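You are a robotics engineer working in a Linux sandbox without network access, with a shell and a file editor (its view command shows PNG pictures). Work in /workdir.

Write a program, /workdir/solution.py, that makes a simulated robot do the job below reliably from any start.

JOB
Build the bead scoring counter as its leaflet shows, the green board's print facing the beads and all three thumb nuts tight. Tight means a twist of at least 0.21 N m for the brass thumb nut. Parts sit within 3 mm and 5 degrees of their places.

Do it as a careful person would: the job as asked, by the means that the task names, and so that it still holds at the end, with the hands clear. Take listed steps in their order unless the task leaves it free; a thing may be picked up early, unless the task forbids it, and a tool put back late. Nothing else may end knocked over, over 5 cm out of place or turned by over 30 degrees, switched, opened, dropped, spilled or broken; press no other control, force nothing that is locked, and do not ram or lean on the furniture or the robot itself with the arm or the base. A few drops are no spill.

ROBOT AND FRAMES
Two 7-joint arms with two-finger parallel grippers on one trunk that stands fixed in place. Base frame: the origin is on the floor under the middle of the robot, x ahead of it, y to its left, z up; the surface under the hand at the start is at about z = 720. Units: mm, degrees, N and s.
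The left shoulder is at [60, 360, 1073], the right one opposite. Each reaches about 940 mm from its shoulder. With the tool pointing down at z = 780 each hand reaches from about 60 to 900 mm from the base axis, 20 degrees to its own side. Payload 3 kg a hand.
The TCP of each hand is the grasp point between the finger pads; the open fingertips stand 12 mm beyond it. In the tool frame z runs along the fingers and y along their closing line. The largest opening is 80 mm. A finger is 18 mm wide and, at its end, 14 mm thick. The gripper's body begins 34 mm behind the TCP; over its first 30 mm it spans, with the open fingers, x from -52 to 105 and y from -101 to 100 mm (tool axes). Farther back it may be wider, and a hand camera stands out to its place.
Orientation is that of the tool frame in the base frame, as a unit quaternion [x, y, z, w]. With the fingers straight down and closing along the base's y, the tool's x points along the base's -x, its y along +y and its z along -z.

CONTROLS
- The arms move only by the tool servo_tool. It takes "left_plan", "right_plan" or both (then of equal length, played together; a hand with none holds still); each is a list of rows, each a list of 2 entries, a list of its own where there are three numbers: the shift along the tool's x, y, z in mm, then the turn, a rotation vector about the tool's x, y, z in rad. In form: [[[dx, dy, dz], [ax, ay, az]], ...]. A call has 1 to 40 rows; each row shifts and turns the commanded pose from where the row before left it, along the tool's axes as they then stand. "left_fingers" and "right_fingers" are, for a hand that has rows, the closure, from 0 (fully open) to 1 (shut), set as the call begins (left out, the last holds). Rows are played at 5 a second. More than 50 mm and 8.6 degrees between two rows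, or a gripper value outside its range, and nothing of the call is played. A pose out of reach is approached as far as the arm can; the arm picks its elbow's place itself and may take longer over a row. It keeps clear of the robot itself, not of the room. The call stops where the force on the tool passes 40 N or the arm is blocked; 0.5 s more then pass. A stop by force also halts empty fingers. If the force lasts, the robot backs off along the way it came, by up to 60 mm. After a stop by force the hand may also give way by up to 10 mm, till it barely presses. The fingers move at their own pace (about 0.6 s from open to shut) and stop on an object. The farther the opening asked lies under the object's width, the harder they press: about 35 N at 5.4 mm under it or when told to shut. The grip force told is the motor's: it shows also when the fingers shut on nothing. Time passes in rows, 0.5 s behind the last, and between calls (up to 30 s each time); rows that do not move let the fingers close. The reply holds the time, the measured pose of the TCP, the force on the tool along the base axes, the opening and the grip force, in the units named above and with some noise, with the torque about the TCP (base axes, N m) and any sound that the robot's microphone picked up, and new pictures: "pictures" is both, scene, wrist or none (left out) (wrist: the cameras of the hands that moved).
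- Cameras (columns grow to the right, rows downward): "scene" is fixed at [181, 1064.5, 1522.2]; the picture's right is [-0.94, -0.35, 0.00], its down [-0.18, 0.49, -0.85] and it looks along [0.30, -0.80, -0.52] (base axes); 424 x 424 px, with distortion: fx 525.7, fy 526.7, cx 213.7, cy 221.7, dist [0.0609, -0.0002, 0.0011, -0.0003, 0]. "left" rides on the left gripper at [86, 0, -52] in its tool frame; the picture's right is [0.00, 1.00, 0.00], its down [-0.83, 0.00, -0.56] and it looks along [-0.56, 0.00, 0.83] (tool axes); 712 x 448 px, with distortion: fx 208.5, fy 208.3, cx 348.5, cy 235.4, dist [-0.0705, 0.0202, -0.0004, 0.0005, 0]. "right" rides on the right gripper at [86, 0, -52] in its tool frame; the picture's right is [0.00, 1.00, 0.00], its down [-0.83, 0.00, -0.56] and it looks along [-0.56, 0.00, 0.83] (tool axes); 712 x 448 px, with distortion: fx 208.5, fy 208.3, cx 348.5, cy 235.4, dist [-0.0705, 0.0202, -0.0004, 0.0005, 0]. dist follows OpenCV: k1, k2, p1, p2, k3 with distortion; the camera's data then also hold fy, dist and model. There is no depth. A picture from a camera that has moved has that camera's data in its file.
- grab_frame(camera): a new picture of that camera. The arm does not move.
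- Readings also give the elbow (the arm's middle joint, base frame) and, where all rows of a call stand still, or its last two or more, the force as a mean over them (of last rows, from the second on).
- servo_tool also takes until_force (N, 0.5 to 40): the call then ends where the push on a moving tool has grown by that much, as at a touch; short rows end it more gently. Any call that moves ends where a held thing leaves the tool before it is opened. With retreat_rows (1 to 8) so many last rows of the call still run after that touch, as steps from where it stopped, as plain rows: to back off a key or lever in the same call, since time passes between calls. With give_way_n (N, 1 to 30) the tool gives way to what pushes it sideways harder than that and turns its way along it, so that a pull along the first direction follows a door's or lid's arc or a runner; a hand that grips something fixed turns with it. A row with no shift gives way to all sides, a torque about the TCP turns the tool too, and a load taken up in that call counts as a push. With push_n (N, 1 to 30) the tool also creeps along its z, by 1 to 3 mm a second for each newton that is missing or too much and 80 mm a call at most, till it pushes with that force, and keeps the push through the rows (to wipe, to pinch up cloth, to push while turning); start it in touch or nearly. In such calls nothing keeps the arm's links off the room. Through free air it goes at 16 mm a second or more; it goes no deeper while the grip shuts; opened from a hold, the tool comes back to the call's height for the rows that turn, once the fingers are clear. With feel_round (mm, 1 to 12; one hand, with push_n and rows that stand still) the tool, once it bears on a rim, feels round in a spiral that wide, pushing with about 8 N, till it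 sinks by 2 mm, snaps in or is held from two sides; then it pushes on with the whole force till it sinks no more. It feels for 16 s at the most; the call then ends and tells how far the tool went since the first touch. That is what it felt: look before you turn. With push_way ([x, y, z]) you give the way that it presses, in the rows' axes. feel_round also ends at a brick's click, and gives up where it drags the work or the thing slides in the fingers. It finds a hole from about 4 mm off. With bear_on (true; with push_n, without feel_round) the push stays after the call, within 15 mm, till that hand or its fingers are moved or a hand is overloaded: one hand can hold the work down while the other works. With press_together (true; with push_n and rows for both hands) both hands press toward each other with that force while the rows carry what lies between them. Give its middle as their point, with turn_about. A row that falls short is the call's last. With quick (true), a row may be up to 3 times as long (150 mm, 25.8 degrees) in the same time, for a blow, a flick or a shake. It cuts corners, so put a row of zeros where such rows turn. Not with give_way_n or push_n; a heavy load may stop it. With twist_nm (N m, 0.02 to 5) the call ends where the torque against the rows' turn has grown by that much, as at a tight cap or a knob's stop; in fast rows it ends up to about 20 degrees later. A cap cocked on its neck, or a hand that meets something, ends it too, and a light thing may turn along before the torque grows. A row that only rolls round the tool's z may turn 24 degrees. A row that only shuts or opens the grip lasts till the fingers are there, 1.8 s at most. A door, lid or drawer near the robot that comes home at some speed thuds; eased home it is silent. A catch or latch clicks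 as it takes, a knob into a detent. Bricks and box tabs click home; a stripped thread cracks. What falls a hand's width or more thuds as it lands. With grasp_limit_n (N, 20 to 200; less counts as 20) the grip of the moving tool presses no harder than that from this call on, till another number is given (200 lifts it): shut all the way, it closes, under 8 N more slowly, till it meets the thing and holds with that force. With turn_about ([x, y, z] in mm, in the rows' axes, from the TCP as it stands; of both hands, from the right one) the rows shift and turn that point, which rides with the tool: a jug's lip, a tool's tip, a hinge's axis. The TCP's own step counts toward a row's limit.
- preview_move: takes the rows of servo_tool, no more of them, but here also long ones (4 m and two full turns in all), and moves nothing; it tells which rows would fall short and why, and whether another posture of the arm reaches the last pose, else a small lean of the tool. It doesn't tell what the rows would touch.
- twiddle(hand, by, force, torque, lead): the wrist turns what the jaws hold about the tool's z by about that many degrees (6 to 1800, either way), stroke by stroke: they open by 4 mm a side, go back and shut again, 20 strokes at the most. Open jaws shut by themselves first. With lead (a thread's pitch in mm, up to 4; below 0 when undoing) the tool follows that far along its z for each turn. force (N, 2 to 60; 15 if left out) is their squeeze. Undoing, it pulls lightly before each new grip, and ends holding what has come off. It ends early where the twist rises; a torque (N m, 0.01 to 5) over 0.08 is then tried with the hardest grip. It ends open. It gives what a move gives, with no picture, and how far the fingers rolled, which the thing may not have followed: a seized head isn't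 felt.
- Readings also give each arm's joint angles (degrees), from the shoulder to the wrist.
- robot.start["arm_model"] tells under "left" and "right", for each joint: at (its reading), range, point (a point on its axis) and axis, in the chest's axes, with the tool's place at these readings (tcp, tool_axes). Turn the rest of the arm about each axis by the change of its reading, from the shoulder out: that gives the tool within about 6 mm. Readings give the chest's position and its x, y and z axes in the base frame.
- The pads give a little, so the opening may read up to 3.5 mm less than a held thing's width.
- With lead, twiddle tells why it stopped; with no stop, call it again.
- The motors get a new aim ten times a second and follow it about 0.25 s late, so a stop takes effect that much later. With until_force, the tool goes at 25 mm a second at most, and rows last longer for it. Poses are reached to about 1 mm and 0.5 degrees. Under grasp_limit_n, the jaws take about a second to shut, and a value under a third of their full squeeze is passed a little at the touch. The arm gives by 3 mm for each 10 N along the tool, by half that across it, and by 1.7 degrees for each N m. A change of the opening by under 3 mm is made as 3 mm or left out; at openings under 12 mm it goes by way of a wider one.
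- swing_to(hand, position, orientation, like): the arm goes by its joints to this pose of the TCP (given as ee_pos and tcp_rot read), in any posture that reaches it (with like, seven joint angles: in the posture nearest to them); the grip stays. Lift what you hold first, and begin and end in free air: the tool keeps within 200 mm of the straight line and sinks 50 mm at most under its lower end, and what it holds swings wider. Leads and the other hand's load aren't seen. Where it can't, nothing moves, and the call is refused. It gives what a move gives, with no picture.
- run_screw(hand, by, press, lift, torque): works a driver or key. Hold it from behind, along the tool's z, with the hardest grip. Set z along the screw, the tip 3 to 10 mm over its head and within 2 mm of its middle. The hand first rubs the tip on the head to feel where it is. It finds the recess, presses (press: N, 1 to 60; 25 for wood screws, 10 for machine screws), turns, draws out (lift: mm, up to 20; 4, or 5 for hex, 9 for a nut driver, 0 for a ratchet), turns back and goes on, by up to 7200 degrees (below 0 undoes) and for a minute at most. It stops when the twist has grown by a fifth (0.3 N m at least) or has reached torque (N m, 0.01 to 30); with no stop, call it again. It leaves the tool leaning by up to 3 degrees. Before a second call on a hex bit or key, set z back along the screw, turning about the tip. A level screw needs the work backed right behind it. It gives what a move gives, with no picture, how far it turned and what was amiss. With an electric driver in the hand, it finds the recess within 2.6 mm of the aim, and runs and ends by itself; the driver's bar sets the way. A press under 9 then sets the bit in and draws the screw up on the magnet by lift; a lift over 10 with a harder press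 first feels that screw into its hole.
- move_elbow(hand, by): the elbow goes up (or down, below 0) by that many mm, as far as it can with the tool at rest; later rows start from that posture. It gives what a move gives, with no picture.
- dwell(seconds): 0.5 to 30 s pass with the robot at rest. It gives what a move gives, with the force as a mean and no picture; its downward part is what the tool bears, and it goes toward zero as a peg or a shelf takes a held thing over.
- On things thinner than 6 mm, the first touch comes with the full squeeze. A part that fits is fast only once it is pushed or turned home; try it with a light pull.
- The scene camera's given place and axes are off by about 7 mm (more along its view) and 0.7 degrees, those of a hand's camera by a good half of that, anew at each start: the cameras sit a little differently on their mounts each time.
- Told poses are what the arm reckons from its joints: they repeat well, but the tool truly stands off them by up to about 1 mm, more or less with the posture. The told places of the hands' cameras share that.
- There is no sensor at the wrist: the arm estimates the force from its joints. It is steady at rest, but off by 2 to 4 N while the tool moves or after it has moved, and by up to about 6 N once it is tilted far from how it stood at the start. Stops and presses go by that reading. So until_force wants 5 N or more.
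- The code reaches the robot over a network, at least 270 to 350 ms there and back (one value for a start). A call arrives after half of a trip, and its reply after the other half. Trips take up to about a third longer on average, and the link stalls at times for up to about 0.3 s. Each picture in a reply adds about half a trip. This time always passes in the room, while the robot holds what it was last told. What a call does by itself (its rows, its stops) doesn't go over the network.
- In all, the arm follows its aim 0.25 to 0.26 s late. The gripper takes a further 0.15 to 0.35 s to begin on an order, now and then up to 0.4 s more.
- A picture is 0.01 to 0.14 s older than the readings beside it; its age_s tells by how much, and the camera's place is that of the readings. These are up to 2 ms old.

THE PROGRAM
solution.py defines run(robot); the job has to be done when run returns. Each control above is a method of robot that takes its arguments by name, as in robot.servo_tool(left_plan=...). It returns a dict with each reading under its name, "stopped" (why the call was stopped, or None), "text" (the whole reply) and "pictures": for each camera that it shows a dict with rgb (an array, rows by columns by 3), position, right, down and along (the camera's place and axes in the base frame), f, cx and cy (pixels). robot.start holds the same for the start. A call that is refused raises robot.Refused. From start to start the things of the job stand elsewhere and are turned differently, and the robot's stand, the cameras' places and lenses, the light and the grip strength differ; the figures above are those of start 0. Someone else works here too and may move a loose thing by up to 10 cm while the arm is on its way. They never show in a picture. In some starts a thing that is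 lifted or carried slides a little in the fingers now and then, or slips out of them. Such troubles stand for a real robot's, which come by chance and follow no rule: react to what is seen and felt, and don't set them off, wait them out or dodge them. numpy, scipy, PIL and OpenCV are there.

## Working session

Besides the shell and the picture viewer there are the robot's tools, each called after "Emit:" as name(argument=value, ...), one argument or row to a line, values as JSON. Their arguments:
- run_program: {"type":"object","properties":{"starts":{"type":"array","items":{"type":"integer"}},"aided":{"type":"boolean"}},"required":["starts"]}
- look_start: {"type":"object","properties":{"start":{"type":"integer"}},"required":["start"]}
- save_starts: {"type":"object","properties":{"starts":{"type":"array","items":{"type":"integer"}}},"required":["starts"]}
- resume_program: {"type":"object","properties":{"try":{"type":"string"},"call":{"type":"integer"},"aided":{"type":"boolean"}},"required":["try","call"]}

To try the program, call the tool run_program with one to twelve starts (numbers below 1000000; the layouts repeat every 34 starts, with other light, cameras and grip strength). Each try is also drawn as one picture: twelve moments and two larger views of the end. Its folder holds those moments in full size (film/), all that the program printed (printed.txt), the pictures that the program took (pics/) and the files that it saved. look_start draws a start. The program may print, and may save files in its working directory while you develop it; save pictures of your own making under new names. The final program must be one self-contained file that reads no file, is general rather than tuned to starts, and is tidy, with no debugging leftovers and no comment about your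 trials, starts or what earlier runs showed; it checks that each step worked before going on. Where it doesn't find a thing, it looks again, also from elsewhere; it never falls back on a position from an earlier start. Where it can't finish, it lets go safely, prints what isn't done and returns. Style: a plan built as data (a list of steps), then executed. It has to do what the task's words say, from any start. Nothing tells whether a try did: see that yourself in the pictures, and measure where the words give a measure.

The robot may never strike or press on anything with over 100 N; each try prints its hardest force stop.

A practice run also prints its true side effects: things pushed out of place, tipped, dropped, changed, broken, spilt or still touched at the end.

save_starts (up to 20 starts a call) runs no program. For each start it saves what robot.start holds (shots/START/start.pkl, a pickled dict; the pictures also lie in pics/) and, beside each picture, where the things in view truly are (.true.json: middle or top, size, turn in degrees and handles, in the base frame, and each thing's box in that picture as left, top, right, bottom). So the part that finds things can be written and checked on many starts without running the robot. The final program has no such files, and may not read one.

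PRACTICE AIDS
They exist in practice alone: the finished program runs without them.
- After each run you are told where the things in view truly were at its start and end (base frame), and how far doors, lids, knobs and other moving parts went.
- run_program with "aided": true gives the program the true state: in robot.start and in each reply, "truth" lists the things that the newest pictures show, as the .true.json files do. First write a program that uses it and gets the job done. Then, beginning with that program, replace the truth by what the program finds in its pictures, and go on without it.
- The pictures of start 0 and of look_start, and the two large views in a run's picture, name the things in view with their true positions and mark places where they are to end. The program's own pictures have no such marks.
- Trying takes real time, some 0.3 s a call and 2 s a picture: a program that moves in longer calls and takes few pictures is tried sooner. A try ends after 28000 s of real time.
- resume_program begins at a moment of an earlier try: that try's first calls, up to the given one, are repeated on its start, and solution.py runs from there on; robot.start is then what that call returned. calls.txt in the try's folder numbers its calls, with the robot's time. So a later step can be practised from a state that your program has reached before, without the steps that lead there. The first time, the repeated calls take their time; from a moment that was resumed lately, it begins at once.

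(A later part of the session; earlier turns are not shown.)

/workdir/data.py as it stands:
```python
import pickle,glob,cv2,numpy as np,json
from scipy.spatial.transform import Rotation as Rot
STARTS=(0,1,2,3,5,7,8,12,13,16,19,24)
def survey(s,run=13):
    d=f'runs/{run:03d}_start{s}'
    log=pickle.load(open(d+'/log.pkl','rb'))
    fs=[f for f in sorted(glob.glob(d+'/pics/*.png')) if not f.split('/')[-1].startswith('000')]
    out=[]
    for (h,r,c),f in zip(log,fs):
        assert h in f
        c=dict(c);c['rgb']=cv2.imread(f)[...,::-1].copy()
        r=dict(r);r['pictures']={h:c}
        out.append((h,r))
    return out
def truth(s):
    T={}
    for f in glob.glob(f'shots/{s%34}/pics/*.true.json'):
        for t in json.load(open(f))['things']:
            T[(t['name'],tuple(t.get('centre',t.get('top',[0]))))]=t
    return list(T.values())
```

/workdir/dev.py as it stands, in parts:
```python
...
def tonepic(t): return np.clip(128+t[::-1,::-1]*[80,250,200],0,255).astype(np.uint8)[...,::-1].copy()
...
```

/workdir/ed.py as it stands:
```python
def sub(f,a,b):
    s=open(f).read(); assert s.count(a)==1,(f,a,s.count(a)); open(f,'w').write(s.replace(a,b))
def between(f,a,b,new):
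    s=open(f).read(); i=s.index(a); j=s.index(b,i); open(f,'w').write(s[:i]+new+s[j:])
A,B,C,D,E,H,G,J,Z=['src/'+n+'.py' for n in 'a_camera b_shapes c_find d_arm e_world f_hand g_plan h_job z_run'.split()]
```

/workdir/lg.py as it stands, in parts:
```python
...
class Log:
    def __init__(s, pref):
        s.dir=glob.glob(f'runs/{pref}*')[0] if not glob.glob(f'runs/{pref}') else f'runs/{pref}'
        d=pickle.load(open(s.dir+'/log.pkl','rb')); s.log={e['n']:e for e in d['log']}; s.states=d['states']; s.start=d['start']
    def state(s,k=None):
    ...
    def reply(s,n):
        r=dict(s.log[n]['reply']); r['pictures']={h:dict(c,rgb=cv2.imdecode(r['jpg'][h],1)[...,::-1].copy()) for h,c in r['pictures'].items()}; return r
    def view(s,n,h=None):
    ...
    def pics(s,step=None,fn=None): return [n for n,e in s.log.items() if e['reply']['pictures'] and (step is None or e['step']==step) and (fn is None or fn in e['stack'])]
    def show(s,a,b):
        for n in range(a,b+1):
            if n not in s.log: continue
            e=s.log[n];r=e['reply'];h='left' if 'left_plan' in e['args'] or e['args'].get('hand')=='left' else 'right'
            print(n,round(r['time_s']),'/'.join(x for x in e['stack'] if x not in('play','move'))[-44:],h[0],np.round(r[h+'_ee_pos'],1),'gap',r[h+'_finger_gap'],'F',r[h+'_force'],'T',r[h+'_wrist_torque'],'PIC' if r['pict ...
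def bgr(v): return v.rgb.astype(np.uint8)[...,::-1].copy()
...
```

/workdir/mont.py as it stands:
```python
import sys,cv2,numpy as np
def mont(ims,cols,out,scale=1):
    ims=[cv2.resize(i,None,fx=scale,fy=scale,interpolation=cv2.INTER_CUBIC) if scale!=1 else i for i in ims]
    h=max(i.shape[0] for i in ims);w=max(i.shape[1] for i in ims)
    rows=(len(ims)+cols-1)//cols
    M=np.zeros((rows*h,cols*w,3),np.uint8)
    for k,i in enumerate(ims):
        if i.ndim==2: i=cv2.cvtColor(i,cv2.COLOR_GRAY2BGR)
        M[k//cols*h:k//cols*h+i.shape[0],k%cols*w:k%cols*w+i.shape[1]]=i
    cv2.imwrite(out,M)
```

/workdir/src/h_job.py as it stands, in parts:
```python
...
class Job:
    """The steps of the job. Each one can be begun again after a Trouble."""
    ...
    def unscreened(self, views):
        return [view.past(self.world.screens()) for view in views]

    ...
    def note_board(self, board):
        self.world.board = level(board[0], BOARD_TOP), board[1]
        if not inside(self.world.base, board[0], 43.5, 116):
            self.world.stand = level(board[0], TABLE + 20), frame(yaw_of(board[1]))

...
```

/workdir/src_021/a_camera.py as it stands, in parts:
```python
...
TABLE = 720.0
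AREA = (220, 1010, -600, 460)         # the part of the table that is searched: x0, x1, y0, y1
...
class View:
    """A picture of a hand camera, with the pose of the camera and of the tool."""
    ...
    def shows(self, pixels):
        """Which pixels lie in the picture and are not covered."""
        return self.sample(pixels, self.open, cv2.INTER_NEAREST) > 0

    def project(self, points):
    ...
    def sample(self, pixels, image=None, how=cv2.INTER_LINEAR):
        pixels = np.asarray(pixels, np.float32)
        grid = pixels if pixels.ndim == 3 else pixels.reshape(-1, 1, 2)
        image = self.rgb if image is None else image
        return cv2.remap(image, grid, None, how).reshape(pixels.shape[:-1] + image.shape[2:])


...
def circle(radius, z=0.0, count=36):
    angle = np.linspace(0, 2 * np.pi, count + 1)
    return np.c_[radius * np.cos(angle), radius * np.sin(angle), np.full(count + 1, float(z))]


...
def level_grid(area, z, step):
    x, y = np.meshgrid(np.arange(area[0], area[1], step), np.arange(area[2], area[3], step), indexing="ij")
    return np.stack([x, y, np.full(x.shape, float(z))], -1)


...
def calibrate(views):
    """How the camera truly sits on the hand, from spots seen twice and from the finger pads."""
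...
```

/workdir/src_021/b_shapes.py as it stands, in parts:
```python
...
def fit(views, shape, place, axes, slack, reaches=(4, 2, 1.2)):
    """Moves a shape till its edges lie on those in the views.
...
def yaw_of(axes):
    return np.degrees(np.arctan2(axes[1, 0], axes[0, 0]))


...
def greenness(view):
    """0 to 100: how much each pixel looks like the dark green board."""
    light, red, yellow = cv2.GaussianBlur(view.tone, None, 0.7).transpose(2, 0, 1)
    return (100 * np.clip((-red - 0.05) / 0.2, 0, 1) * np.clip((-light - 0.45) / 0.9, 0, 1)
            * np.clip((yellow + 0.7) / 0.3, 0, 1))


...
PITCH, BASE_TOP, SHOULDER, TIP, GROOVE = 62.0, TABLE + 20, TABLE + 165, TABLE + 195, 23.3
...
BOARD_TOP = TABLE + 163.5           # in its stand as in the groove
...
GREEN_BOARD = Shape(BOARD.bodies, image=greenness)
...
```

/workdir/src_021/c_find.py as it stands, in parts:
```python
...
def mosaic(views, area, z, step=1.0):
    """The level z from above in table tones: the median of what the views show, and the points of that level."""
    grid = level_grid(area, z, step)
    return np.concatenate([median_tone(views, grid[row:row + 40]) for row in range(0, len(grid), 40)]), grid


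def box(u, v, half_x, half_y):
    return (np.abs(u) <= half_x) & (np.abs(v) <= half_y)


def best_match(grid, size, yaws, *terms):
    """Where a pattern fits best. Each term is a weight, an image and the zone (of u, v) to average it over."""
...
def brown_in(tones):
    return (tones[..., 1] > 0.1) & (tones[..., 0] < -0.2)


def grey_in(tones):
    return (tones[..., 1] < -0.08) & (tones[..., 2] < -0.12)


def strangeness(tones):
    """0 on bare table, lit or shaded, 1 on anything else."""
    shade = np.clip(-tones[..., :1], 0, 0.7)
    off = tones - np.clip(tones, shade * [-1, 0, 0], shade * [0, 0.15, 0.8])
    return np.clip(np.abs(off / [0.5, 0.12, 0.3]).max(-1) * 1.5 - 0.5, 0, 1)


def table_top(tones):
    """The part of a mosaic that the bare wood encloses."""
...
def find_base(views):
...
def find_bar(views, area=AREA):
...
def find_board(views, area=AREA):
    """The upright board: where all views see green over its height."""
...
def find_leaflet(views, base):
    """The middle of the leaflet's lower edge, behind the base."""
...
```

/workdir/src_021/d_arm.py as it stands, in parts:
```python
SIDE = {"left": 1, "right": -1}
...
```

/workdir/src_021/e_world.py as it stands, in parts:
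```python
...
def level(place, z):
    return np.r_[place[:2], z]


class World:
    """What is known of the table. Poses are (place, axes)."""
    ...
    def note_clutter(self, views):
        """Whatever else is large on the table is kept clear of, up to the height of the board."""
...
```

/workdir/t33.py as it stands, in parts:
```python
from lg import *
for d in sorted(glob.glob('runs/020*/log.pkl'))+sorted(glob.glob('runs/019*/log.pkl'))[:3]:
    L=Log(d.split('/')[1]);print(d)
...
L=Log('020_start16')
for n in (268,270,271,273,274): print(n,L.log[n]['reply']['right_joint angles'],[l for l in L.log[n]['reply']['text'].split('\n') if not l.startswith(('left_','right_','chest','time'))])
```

```bash
cd /workdir
cat > t40.py <<'EOF'
from lg import *
L=Log('024_start44')
ns=L.pics()
print(ns)
def mk(n):
    r=L.reply(n);h=next(iter(r['pictures']));return View(r,h)
vs=[mk(n) for n in ns[:14]]
for h in SIDE:
    print(h,calibrate([v for v in vs if v.hand==h]))
print(find_base(vs),find_board(vs))
tones,grid=mosaic(vs,AREA,BASE_TOP-5,2.0)
print(best_match(grid, 125, range(-44, 45, 4),(0.5, brown_in(tones), lambda u, v: box(u, v, 27, 92)),(0.5, grey_in(tones), lambda u, v: box(u, v, 41, 110) & ~box(u, v, 30, 96))))
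mont([bgr(v) for v in vs[:4]+vs[7:11]],2,'v/a.png',0.8)
EOF
python t40.py; cat dev.py
```

```text
[2, 3, 4, 5, 6, 7, 8, 11, 12, 13, 14, 15, 16, 17, 26, 27, 28, 29, 30, 31, 32, 35, 36, 37, 38, 39, 40, 41, 42, 43, 44, 45, 48, 49, 50, 51, 61, 62, 63, 64, 65, 66, 67, 70, 71, 72, 73, 74, 75, 76, 77, 78, 79, 80, 83, 84, 85, 86]
left [-1.59  5.97  5.83 -0.34  0.34  0.19]
right [-0.89  1.23  3.46  0.11  0.01  0.39]
(array([600.42, -38.13, 740.  ]), array([[ 1., -0., -0.],
       [ 0.,  1., -0.],
       [ 0.,  0.,  1.]])) None
(np.float32(0.9641329), array([600., -40., 735.]), array([[1., 0., 0.],
       [0., 1., 0.],
       [0., 0., 1.]]))
import glob
for f in sorted(glob.glob('src/*.py')): exec(compile(open(f).read(),f,'exec'))
from data import *
from mont import mont
import sys,time
np.set_printoptions(precision=2,suppress=True,linewidth=170)
M=pickle.load(open('mounts.pkl','rb'))
def views(s): return [View(r,h,M[s,h]) for h,r in survey(s)]
def tonepic(t): return np.clip(128+t[::-1,::-1]*[80,250,200],0,255).astype(np.uint8)[...,::-1].copy()
def draw(v,uvs,c,half=50,sc=6,txt=''):
    c=np.round(c).astype(int);im=cv2.getRectSubPix(v.rgb.astype(np.uint8),(2*half+1,2*half+1),(float(c[0]),float(c[1])))
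    im=cv2.resize((255*(im/255.)**.7).astype(np.uint8)[...,::-1],None,fx=sc,fy=sc,interpolation=cv2.INTER_CUBIC)
    for uv,col in zip(uvs,((0,255,0),(255,0,255),(255,255,0),(0,0,255))):
        for p in uv.reshape(-1,2): cv2.circle(im,tuple(np.round(((p-c+half+.5)*sc-.5)).astype(int).tolist()),1,col,-1)
    im=im[::-1,::-1].copy();cv2.putText(im,txt,(3,14),0,.45,(255,0,0),1);return im
```

View /workdir/v/a.png

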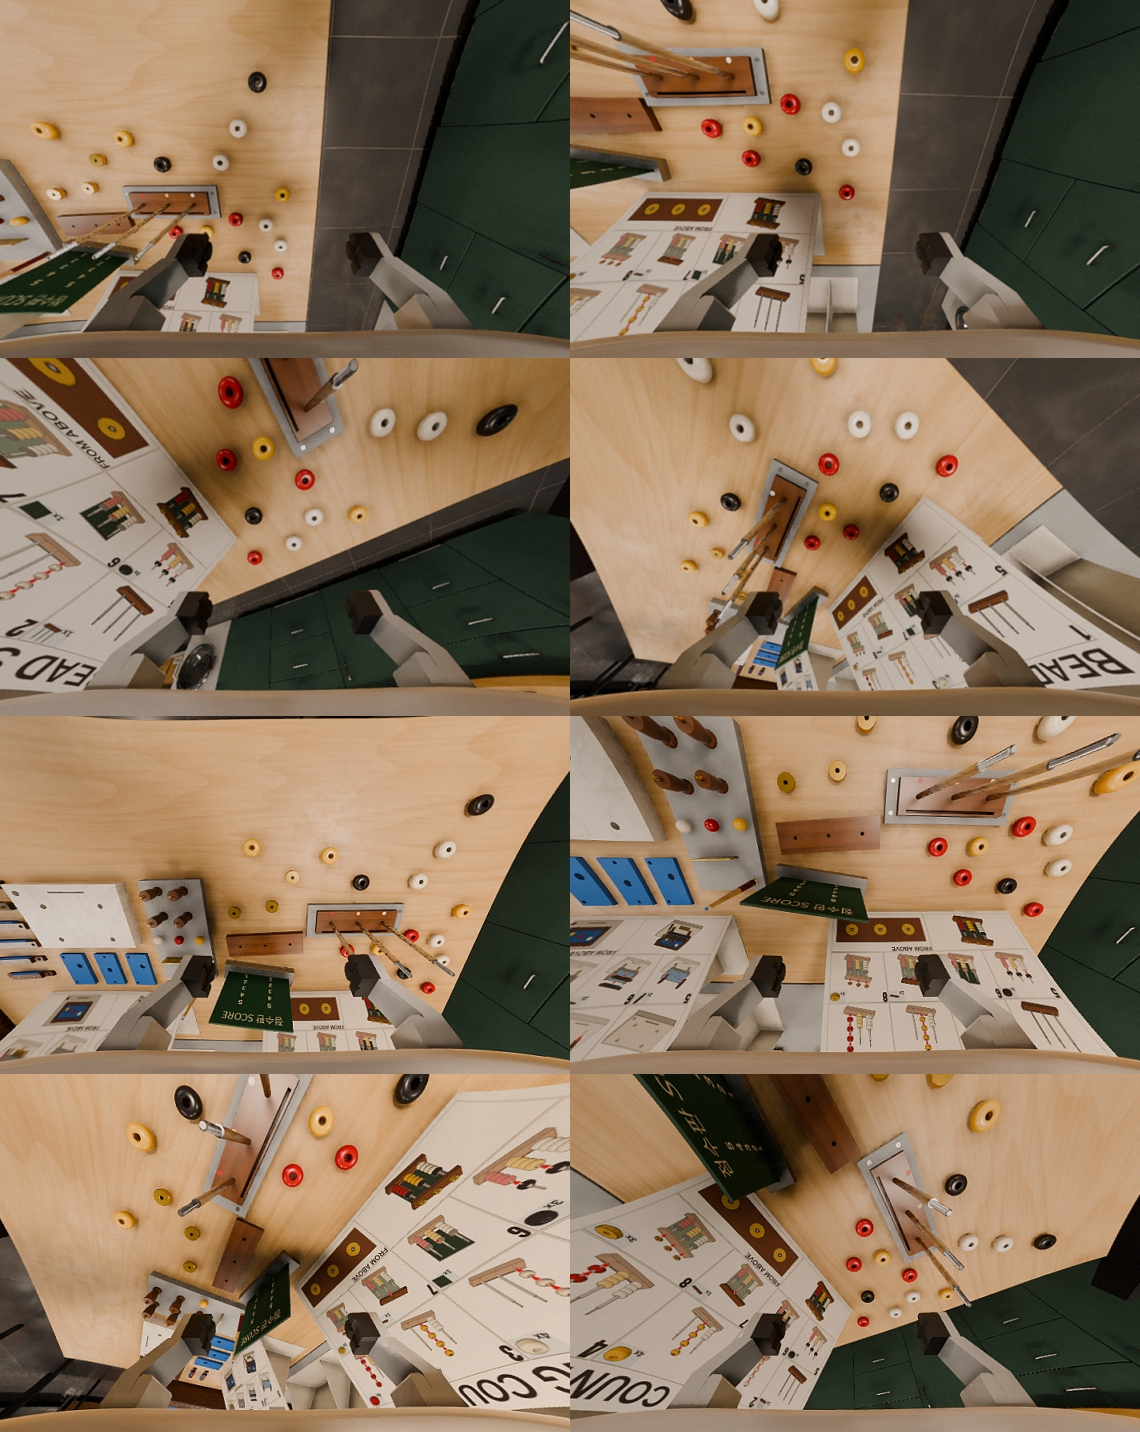

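```bash
cd /workdir && cat > t40.py <<'EOF'
from lg import *
L=Log('024_start44')
ns=L.pics()
def mk(n):
    r=L.reply(n);h=next(iter(r['pictures']));return View(r,h)
views=[mk(n) for n in ns[:14]]
for h in SIDE: calibrate([v for v in views if v.hand==h])
area=AREA
images, levels = [ndimage.grey_closing(greenness(view), 7) / 100 for view in views], []
for z in (TABLE + 35, TABLE + 85, TABLE + 140):
    grid, green, count = level_grid(area, z, 3.0), 0, 0
    for view, image in zip(views, images):
        pixels = view.project(grid)
        green, count = green + view.sample(pixels, image) * view.shows(pixels), count + view.shows(pixels)
    levels.append(green / (count + 0.5))
green, top = np.min(levels, 0), table_top(mosaic(views, area, TABLE, 3.0)[0])
score, place, axes = best_match(grid, 110, range(-90, 90, 3),
                                (1, green * ndimage.binary_erosion(top, iterations=10),
                                 lambda u, v: box(u, v, 3, 78)),
                                (-0.7, green, lambda u, v: box(u, v, 45, 100) & ~box(u, v, 6, 83)))
print(score,place,yaw_of(axes))
print(fit(views, GREEN_BOARD, level(place, BOARD_TOP), axes, [8, 8, 2, 0, 2, 5], (10, 6, 3, 1.5)))
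g=lambda a:cv2.cvtColor((np.clip(a,0,1)*255).astype(np.uint8)[::-1,::-1],cv2.COLOR_GRAY2BGR)
mont([g(a) for a in levels+[green,top*1.0]]+[cv2.resize(g(images[k])[::-1,::-1],(354,264)) for k in (0,7,8,10)],3,'v/a.png',1)
EOF
python t40.py
```

```text
0.32274023 [ 754. -222.  860.] -18.0
(array([ 755.45, -214.32,  885.1 ]), array([[ 0.93,  0.36, -0.03],
       [-0.36,  0.93,  0.01],
       [ 0.03,  0.  ,  1.  ]]), 0.12172209471464157)
```

View /workdir/v/a.png

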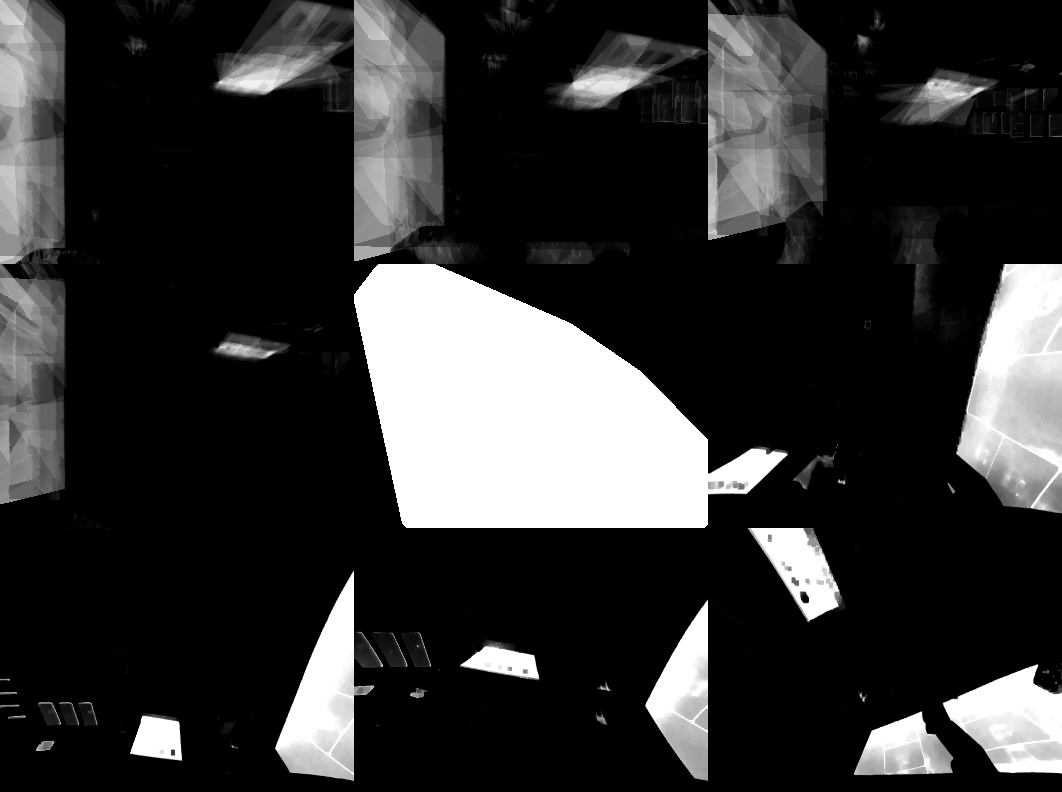

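```bash
cd /workdir && cat > t41.py <<'EOF'
from lg import *
ims=[]
for run in ['024_start44','024_start36','024_start43','024_start50','024_start58','024_start34']:
    L=Log(run);ns=L.pics()
    def mk(n):
        r=L.reply(n);h=next(iter(r['pictures']));return View(r,h)
    views=[mk(n) for n in ns[:14]]
    t=mosaic(views, AREA, TABLE, 3.0)[0];top=table_top(t)
    im=tonepic(t);e=(top&~ndimage.binary_erosion(top))[::-1,::-1];im[e]=(0,255,0)
    w=ndimage.binary_opening(strangeness(t) < 0.3, iterations=3)[::-1,::-1];im[w&~ndimage.binary_erosion(w)]=(0,0,255)
    ims.append(im)
mont(ims,3,'v/a.png',1.3)
EOF
python t41.py
```

```text
(no output)
```

View /workdir/v/a.png

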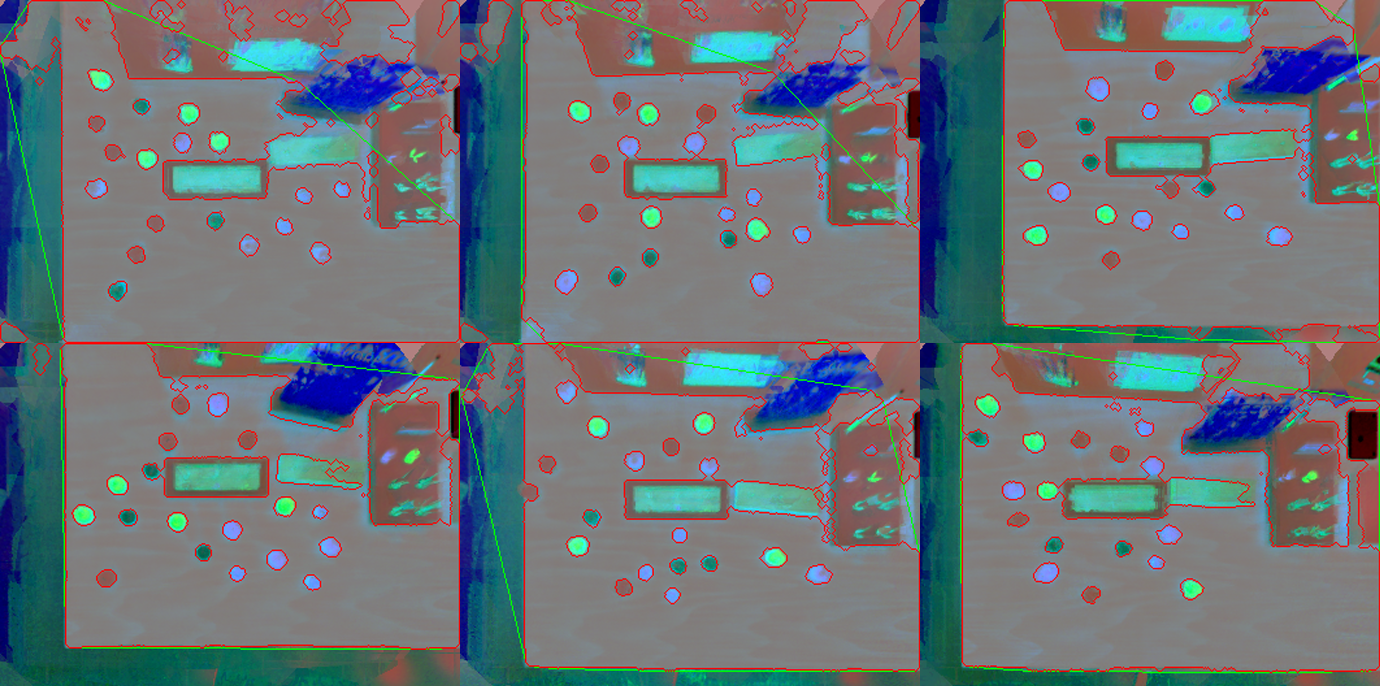

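```bash
cd /workdir && cat > /tmp/e.py <<'EOF'
import sys; sys.path.insert(0,'/workdir')
from ed import *
between(C,'def table_top(tones):','def steepest','''def table_top(tones):
    """The part of a mosaic that lies behind the table's front edge and between its sides."""
    wood, onward = strangeness(tones) < 0.3, np.logical_or.accumulate
    across = wood[:len(wood) // 2].mean(0) > 0.35
    return np.outer(onward(wood.mean(1) > 0.45), onward(across) & onward(across[::-1])[::-1])


''')
EOF
python /tmp/e.py; cat > t41.py <<'EOF'
from lg import *
ims=[]
for run in sorted(glob.glob('runs/024*')+glob.glob('runs/020*')):
    if not glob.glob(run+'/log.pkl'): continue
    L=Log(run[5:]);ns=L.pics()
    def mk(n):
        r=L.reply(n);h=next(iter(r['pictures']));return View(r,h)
    views=[mk(n) for n in ns[:14]]
    for h in SIDE: calibrate([v for v in views if v.hand==h])
    t=mosaic(views, AREA, TABLE, 3.0)[0];top=table_top(t)
    im=tonepic(t);e=(top&~ndimage.binary_erosion(top))[::-1,::-1];im[e]=(0,255,0)
    job=Job.__new__(Job);w=job.world=World();w.base=find_base(views);b=find_board(views);job.note_board(b)
    w.bar,w.leaflet=find_bar(job.unscreened(views)),find_leaflet(job.unscreened(views),w.base);w.note_clutter(job.unscreened(views))
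    print(run,b[0],round(yaw_of(b[1])),w.bar[0],len(w.clutter))
    for p in w.clutter: cv2.circle(im,(int((460-p[1])/3),int((1010-p[0])/3)),1,(0,0,255),-1)
    ims.append(im)
mont(ims,4,'v/a.png',1.0)
EOF
python t41.py; python - <<'EOF'
from lg import *
L=Log('024_start36')
n=L.states[7][0]
L.show(n,n+16)
for k in range(n,n+16): print(k,L.log[k]['reply']['right_joint angles'],L.log[k]['reply']['text'][:150].replace('\n',' '))
EOF
```

```text
runs/020_start1 [ 764.92 -366.69  882.8 ] 12 [ 614.94 -358.03  734.  ] 672
runs/020_start16 [ 843.27 -249.09  880.42] -12 [ 714.34 -275.46  734.  ] 1076
runs/020_start19 [ 791.74 -356.49  881.6 ] 18 [ 683.47 -352.75  734.  ] 672
runs/020_start3 [ 770.33 -313.73  881.05] 11 [ 629.78 -314.    734.  ] 789
runs/020_start5 [ 702.27 -328.16  880.43] 0 [ 621.77 -321.65  734.  ] 1067
runs/020_start6 [ 728.26 -271.9   880.86] 8 [ 648.17 -265.62  734.  ] 1212
runs/020_start7 [ 860.29 -216.81  879.98] 17 [ 718.84 -205.92  734.  ] 1046
runs/020_start8 [ 735.35 -219.14  880.78] 10 [419.17 -93.01 734.  ] 1045
runs/024_start34 [ 770.68 -233.07  880.04] 2 [ 665.87 -210.04  734.  ] 1488
runs/024_start36 [ 756.73 -281.25  880.37] -2 [ 671.66 -272.74  734.  ] 1077
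runs/024_start38 [ 721.67 -218.07  879.64] 8 [ 613.25 -220.19  734.  ] 1036
runs/024_start43 [ 782.15 -331.45  881.6 ] -2 [ 672.63 -301.72  734.  ] 797
runs/024_start44 [ 747.38 -276.02  882.2 ] -8 [ 664.07 -256.14  734.  ] 1141
runs/024_start45 [ 714.5  -201.97  880.68] -1 [ 615.67 -214.61  734.  ] 1062
runs/024_start50 [ 842.47 -249.69  880.12] -12 [ 714.19 -275.05  734.  ] 1094
runs/024_start58 [ 822.16 -283.12  880.7 ] 7 [ 651.91 -266.56  734.  ] 1202
105 346 thread_bead/shows_bead/<genexpr>/view l [509.5 -37.  984.9] gap 44.0 F [-1.6, 2.7, -2.0] T [-0.61, -0.31, 0.24] PIC 
106 353 thread_bead/fetch/pick/use/park l [ 378.2  520.3 1020. ] gap 44.0 F [-1.3, -1.4, -1.8] T [-0.09, -0.32, 0.09]  
107 355 thread_bead/fetch/pick/use/park/lift_elbow l [ 379.7  520.4 1019.7] gap 44.0 F [-1.1, 0.7, -1.1] T [-0.34, -0.1, 0.13]  
108 359 thread_bead/fetch/pick/view r [ 277.2 -246.8  985.9] gap 49.8 F [0.5, 1.8, -1.8] T [-0.29, -0.11, 0.01] PIC 
109 362 thread_bead/fetch/pick/lift_elbow r [ 277.5 -247.2  985.3] gap 49.8 F [2.1, 1.0, -1.3] T [0.01, 0.07, 0.09]  
110 364 thread_bead/fetch/pick/view r [ 277.9 -247.2  932.4] gap 49.8 F [0.6, 1.2, 0.2] T [-0.22, 0.06, 0.24] PIC 
111 365 recover/withdraw r [ 277.8 -247.3  932.7] gap 49.8 F [0.9, 1.0, 0.0] T [-0.18, 0.09, 0.21]  
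112 366 recover/withdraw r [ 277.8 -247.3  932.7] gap 49.8 F [0.9, 1.0, 0.0] T [-0.18, 0.1, 0.2]  
113 368 recover/withdraw r [ 277.5 -246.8  963.1] gap 49.8 F [0.0, -0.3, -1.4] T [0.03, -0.07, 0.01]  
114 370 recover/withdraw r [ 277.4 -247.   985.5] gap 49.8 F [-0.4, 0.8, -1.4] T [-0.01, -0.09, 0.04]  
115 371 recover/withdraw/lift_elbow r [ 277.2 -247.   985.3] gap 49.8 F [0.7, -0.2, -1.1] T [-0.02, -0.08, 0.25]  
116 373 recover/withdraw l [ 379.7  520.3 1019.8] gap 44.0 F [-0.3, -1.1, -1.4] T [0.01, -0.12, 0.02]  
117 374 recover/withdraw l [ 379.7  520.3 1019.8] gap 44.0 F [-0.4, -1.2, -1.3] T [0.01, -0.13, 0.01]  
118 375 recover/withdraw l [ 379.7  520.3 1019.8] gap 44.0 F [-0.3, -1.1, -1.3] T [0.0, -0.11, 0.01]  
119 376 recover/withdraw l [ 379.7  520.3 1019.8] gap 44.0 F [-0.5, -1.2, -1.4] T [0.01, -0.13, 0.01]  
120 380 thread_bead/fetch/pick/view r [ 278.1 -247.6  985.3] gap 49.8 F [0.2, 0.2, -1.6] T [-0.07, -0.23, 0.24] PIC 
121 382 thread_bead/fetch/pick/lift_elbow r [ 278.1 -247.6  985.3] gap 49.8 F [0.2, 0.2, -1.6] T [-0.06, -0.23, 0.23]  
105 [-27.2, -30.5, 0.7, 156.7, 0.2, 53.6, -26.6] time_s: 346.4 left_ee_pos: [509.5, -37.0, 984.9] left_tcp_rot: [0.0, 1.0, 0.0, 0.001] left_force: [-1.6, 2.7, -2.0] left_mean force: [-1.4, 2.54, -2.0
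106 [-27.2, -30.5, 0.7, 156.7, 0.2, 53.6, -26.6] time_s: 353.4 left_ee_pos: [378.2, 520.3, 1020.0] left_tcp_rot: [0.0, 1.0, -0.001, 0.001] left_force: [-1.3, -1.4, -1.8] left_wrist_torque: [-0.09, -0
107 [-27.2, -30.5, 0.7, 156.8, 0.2, 53.6, -26.6] time_s: 355.1 left_ee_pos: [379.7, 520.4, 1019.7] left_tcp_rot: [0.0, 1.0, 0.0, 0.001] left_force: [-1.1, 0.7, -1.1] left_wrist_torque: [-0.34, -0.1, 
108 [-1.3, -60.8, 36.4, 173.0, 29.3, 68.0, -74.8] time_s: 359.2 left_ee_pos: [379.5, 520.2, 1019.8] left_tcp_rot: [0.0, 1.0, 0.0, 0.001] left_force: [-1.4, 0.5, -2.4] left_mean force: [-0.89, 0.62, -3
109 [48.3, -55.0, -21.7, 173.6, -23.1, 65.1, -33.0] time_s: 362.3 left_ee_pos: [379.6, 520.4, 1019.8] left_tcp_rot: [0.0, 1.0, 0.0, 0.001] left_force: [-1.5, 0.1, -1.9] left_wrist_torque: [-0.17, -0.16,
110 [79.0, -72.2, -62.8, 173.6, -61.4, 80.1, -6.6] time_s: 363.7 left_ee_pos: [379.4, 520.6, 1019.8] left_tcp_rot: [0.0, 1.0, 0.0, 0.001] left_force: [-0.5, 0.4, -2.8] left_wrist_torque: [-0.25, -0.25,
111 [79.0, -72.2, -62.6, 173.6, -61.4, 80.1, -6.7] time_s: 365.3 left_ee_pos: [379.5, 520.4, 1019.8] left_tcp_rot: [0.0, 1.0, 0.0, 0.001] left_force: [-0.9, 0.2, -2.5] left_mean force: [-0.95, 0.18, -2
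112 [79.0, -72.2, -62.6, 173.6, -61.4, 80.1, -6.7] time_s: 366.3 left_ee_pos: [379.5, 520.4, 1019.8] left_tcp_rot: [0.0, 1.0, 0.0, 0.001] left_force: [-1.0, 0.3, -2.5] left_mean force: [-0.95, 0.17, -2
113 [79.4, -75.1, -56.4, 171.7, -55.4, 84.6, -7.4] time_s: 368.3 left_ee_pos: [379.6, 520.4, 1019.8] left_tcp_rot: [0.0, 1.0, 0.0, 0.001] left_force: [-0.6, 0.2, -1.1] left_wrist_torque: [-0.16, -0.18,
114 [79.9, -76.1, -52.2, 169.9, -51.2, 87.3, -8.0] time_s: 369.5 left_ee_pos: [379.6, 520.3, 1019.8] left_tcp_rot: [0.0, 1.0, 0.0, 0.001] left_force: [-0.9, 0.3, -1.1] left_wrist_torque: [-0.15, -0.25,
115 [47.5, -54.8, -20.7, 173.8, -22.3, 64.9, -33.3] time_s: 371.4 left_ee_pos: [379.7, 520.3, 1019.8] left_tcp_rot: [0.0, 1.0, 0.0, 0.001] left_force: [-0.3, -1.2, -1.3] left_wrist_torque: [0.02, -0.11,
116 [47.6, -54.9, -20.8, 173.8, -22.3, 64.9, -33.3] time_s: 372.9 left_ee_pos: [379.7, 520.3, 1019.8] left_tcp_rot: [0.0, 1.0, 0.0, 0.001] left_force: [-0.3, -1.1, -1.4] left_mean force: [-0.38, -1.13, 
117 [47.6, -54.9, -20.8, 173.8, -22.3, 64.9, -33.3] time_s: 373.9 left_ee_pos: [379.7, 520.3, 1019.8] left_tcp_rot: [0.0, 1.0, 0.0, 0.001] left_force: [-0.4, -1.2, -1.3] left_mean force: [-0.38, -1.15, 
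118 [47.6, -54.9, -20.8, 173.8, -22.3, 64.9, -33.3] time_s: 374.9 left_ee_pos: [379.7, 520.3, 1019.8] left_tcp_rot: [0.0, 1.0, 0.0, 0.001] left_force: [-0.3, -1.1, -1.3] left_mean force: [-0.4, -1.17, -
119 [47.6, -54.9, -20.8, 173.8, -22.3, 64.9, -33.3] time_s: 375.9 left_ee_pos: [379.7, 520.3, 1019.8] left_tcp_rot: [0.0, 1.0, 0.0, 0.001] left_force: [-0.5, -1.2, -1.4] left_mean force: [-0.39, -1.18, 
120 [48.5, -55.0, -22.0, 173.6, -23.5, 65.2, -33.1] time_s: 380.5 left_ee_pos: [379.6, 520.3, 1019.9] left_tcp_rot: [0.0, 1.0, 0.0, 0.001] left_force: [-0.4, -0.1, -1.8] left_mean force: [-0.34, -0.36, 
```

View /workdir/v/a.png

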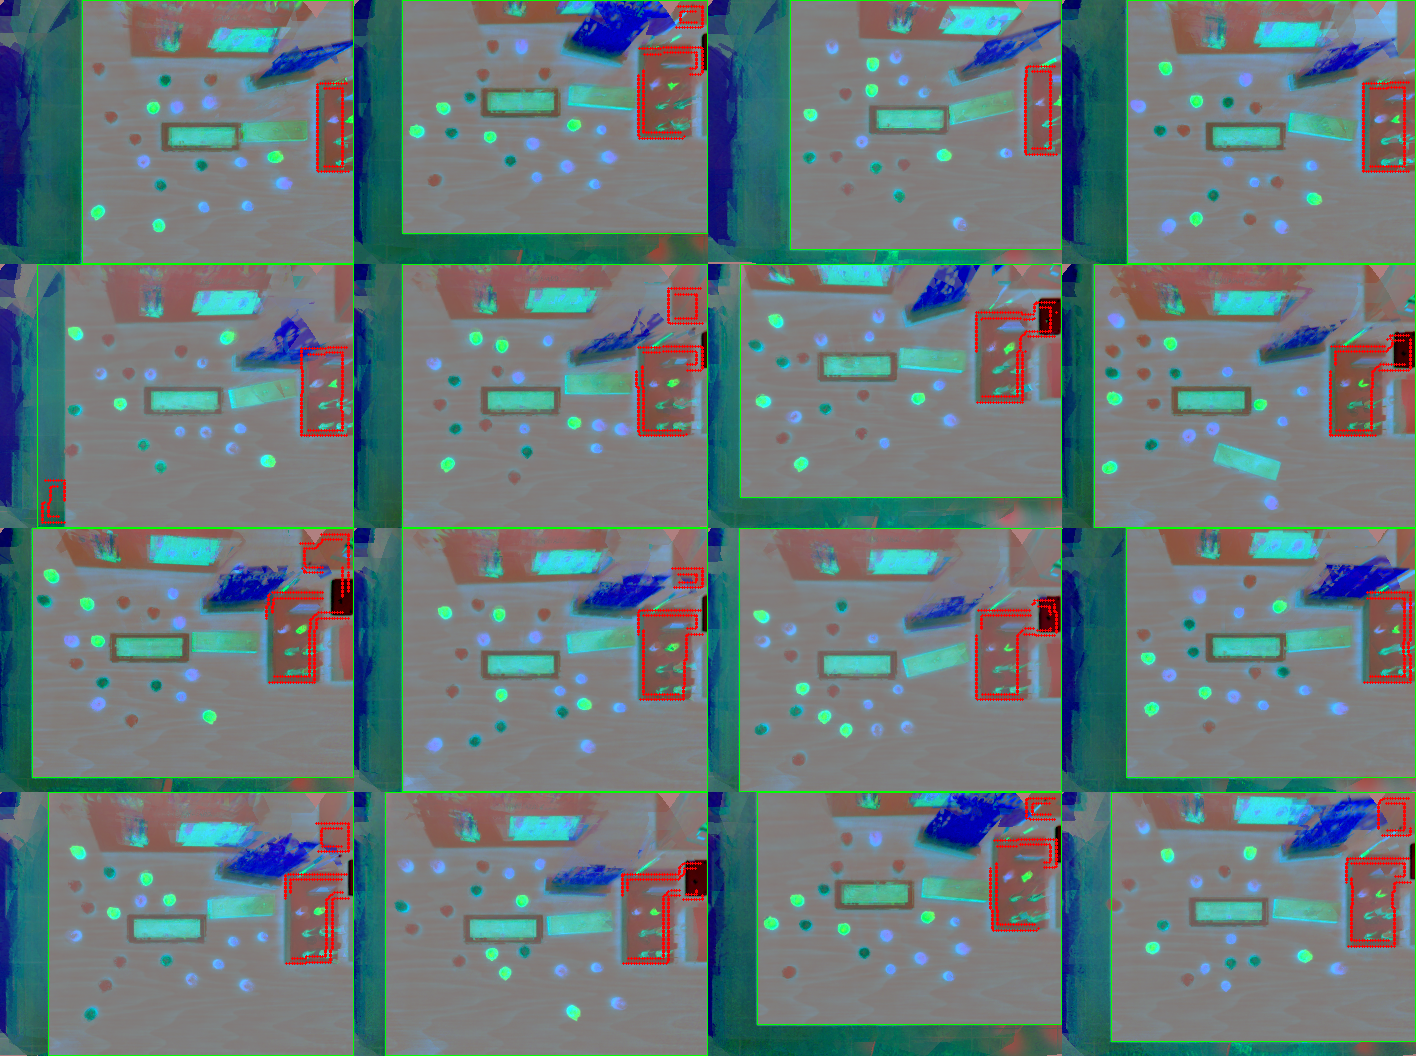

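```bash
cd /workdir && cat > /tmp/e.py <<'EOF'
import sys; sys.path.insert(0,'/workdir')
from ed import *
sub(C,'wood, onward = strangeness(tones) < 0.3, np.logical_or.accumulate','wood, onward = ndimage.binary_opening(strangeness(tones) < 0.3, iterations=3), np.logical_or.accumulate')
EOF
python /tmp/e.py; python - <<'EOF'
from lg import *
for run,ns in (('024_start38',(347,441)),('024_start43',(442,473)),('024_start45',(23,))):
    L=Log(run);print(run)
    for n in ns:
        L.show(n-3,n+1);print([ (L.log[k]['reply']['left_gripper_force'],L.log[k]['reply']['right_gripper_force'],L.log[k]['args']) for k in (n-1,n)]);print(L.log[n]['reply']['stopped'])
EOF
```

```text
024_start38
344 939 place_nut/fetch/bring_into_open/pick/view r [ 526.1 -108.2  790.2] gap 44.3 F [0.0, -0.4, 1.9] T [0.22, -0.27, 0.22] PIC 
345 942 place_nut/fetch/bring_into_open/pick/descend r [ 525.8 -107.7  735.6] gap 44.3 F [0.2, 0.0, 2.4] T [0.17, -0.07, 0.24]  
346 944 place_nut/fetch/bring_into_open/pick/grip r [ 525.8 -107.6  735.7] gap 28.7 F [0.2, 0.3, 2.3] T [0.17, -0.07, 0.24]  
347 947 place_nut/fetch/bring_into_open/set_down r [485.4 -11.3 984.9] gap 0.0 F [0.1, -1.2, 1.9] T [0.26, -0.13, 0.08]  stopped in row 15 (right hand): the held thing lef
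348 949 recover/withdraw r [485.4 -11.3 984.9] gap 0.0 F [0.5, -1.0, 1.8] T [0.23, -0.09, 0.08]  
[(0.0, 37.0, {'pictures': 'none', 'grasp_limit_n': 200, 'right_fingers': 1.0, 'right_plan': 2}), (0.1, 28.9, {'pictures': 'none', 'right_plan': 15})]
stopped in row 15 (right hand): the held thing left the tool; the commanded pose is now the measured one
438 1185 place_nut/fetch/bring_into_open/pick/descend r [679.3 -35.1 736.6] gap 43.6 F [1.2, -0.7, 3.1] T [-0.14, -0.16, 0.17]  
439 1187 place_nut/fetch/bring_into_open/pick/grip r [679.4 -35.4 736.7] gap 28.0 F [0.7, -0.8, 2.8] T [-0.15, -0.19, 0.17]  
440 1194 place_nut/fetch/bring_into_open/set_down r [480.2   0.6 984.8] gap 28.0 F [-0.2, -1.5, 1.3] T [0.27, -0.17, 0.16]  
441 1196 place_nut/fetch/bring_into_open/set_down r [480.8   0.3 936. ] gap 0.0 F [-0.1, -1.4, 3.4] T [0.34, -0.05, 0.21]  stopped in row 3 (right hand): the held thing left
442 1197 recover/withdraw r [480.8   0.2 936. ] gap 0.0 F [-0.2, -1.4, 3.3] T [0.34, -0.07, 0.22]  
[(0.0, 36.8, {'pictures': 'none', 'right_plan': 30}), (0.1, 28.0, {'pictures': 'none', 'right_plan': 12})]
stopped in row 3 (right hand): the held thing left the tool; the commanded pose is now the measured one
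024_start43
439 1251 place_nut/fetch/bring_into_open/pick/view r [753.6 -69.1 790.8] gap 43.5 F [-0.6, 0.7, 0.3] T [-0.28, -0.31, 0.06] PIC 
440 1254 place_nut/fetch/bring_into_open/pick/descend r [752.1 -68.6 735.6] gap 43.5 F [-0.4, 0.8, 0.1] T [-0.14, -0.09, 0.12]  
441 1256 place_nut/fetch/bring_into_open/pick/grip r [752.2 -69.  735.3] gap 28.2 F [-0.5, 0.9, 0.3] T [-0.14, -0.11, 0.11]  
442 1262 place_nut/fetch/bring_into_open/set_down r [538.6 -14.6 985.2] gap 0.0 F [-0.2, -1.0, 0.1] T [-0.01, -0.17, 0.09]  stopped in row 26 (right hand): the held thing lef
443 1264 recover/withdraw r [538.6 -14.8 985. ] gap 0.0 F [-0.6, -1.3, -0.1] T [0.11, -0.14, 0.06]  
[(0.1, 35.4, {'pictures': 'none', 'grasp_limit_n': 200, 'right_fingers': 1.0, 'right_plan': 2}), (0.0, 27.0, {'pictures': 'none', 'right_plan': 30})]
stopped in row 26 (right hand): the held thing left the tool; the commanded pose is now the measured one
470 1343 place_nut/fetch/pick/view l [ 387.4 -147.8  788.7] gap 43.9 F [-0.5, 0.1, 0.9] T [-0.02, 0.15, 0.14] PIC 
471 1346 place_nut/fetch/pick/descend l [ 387.5 -148.8  733.8] gap 43.9 F [0.9, 0.0, 0.2] T [0.07, 0.33, 0.24]  
472 1348 place_nut/fetch/pick/grip l [ 387.3 -148.7  733.8] gap 29.1 F [-0.1, 0.6, 0.2] T [-0.01, 0.13, 0.19]  
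473 1350 place_nut/put_over_tips l [ 387.2 -147.9  953. ] gap 0.0 F [1.0, 0.0, -0.2] T [-0.01, 0.31, 0.17]  stopped in row 7 (left hand): the held thing left 
474 1352 recover/withdraw l [ 387.1 -147.9  953. ] gap 0.0 F [0.6, -0.3, -1.4] T [-0.1, 0.24, 0.16]  
[(34.7, 0.0, {'pictures': 'none', 'grasp_limit_n': 200, 'left_fingers': 1.0, 'left_plan': 2}), (27.0, 0.0, {'pictures': 'none', 'left_plan': 19})]
stopped in row 7 (left hand): the held thing left the tool; the commanded pose is now the measured one
024_start45
20 98 thread_bead/fetch/pick/view r [503.8 140.7 789.8] gap 50.0 F [-0.4, -0.2, 0.7] T [0.19, -0.13, 0.11] PIC 
21 101 thread_bead/fetch/pick/descend r [504.2 140.4 734.4] gap 50.0 F [-0.7, 1.0, 1.5] T [-0.07, -0.12, 0.16]  
22 103 thread_bead/fetch/pick/grip r [504.2 140.3 734.4] gap 34.3 F [-0.7, 1.0, 1.3] T [-0.07, -0.11, 0.15]  
23 105 thread_bead/put_over_tips r [503.6 139.8 933.8] gap 0.0 F [-0.2, 0.5, -0.3] T [-0.05, -0.1, 0.3]  stopped in row 6 (right hand): the held thing left
24 107 recover/withdraw r [503.6 139.9 933.8] gap 0.0 F [-0.4, 0.9, -0.2] T [-0.1, -0.11, 0.31]  
[(0.0, 32.3, {'pictures': 'none', 'grasp_limit_n': 200, 'right_fingers': 1.0, 'right_plan': 2}), (0.1, 23.8, {'pictures': 'none', 'right_plan': 10})]
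stopped in row 6 (right hand): the held thing left the tool; the commanded pose is now the measured one
```

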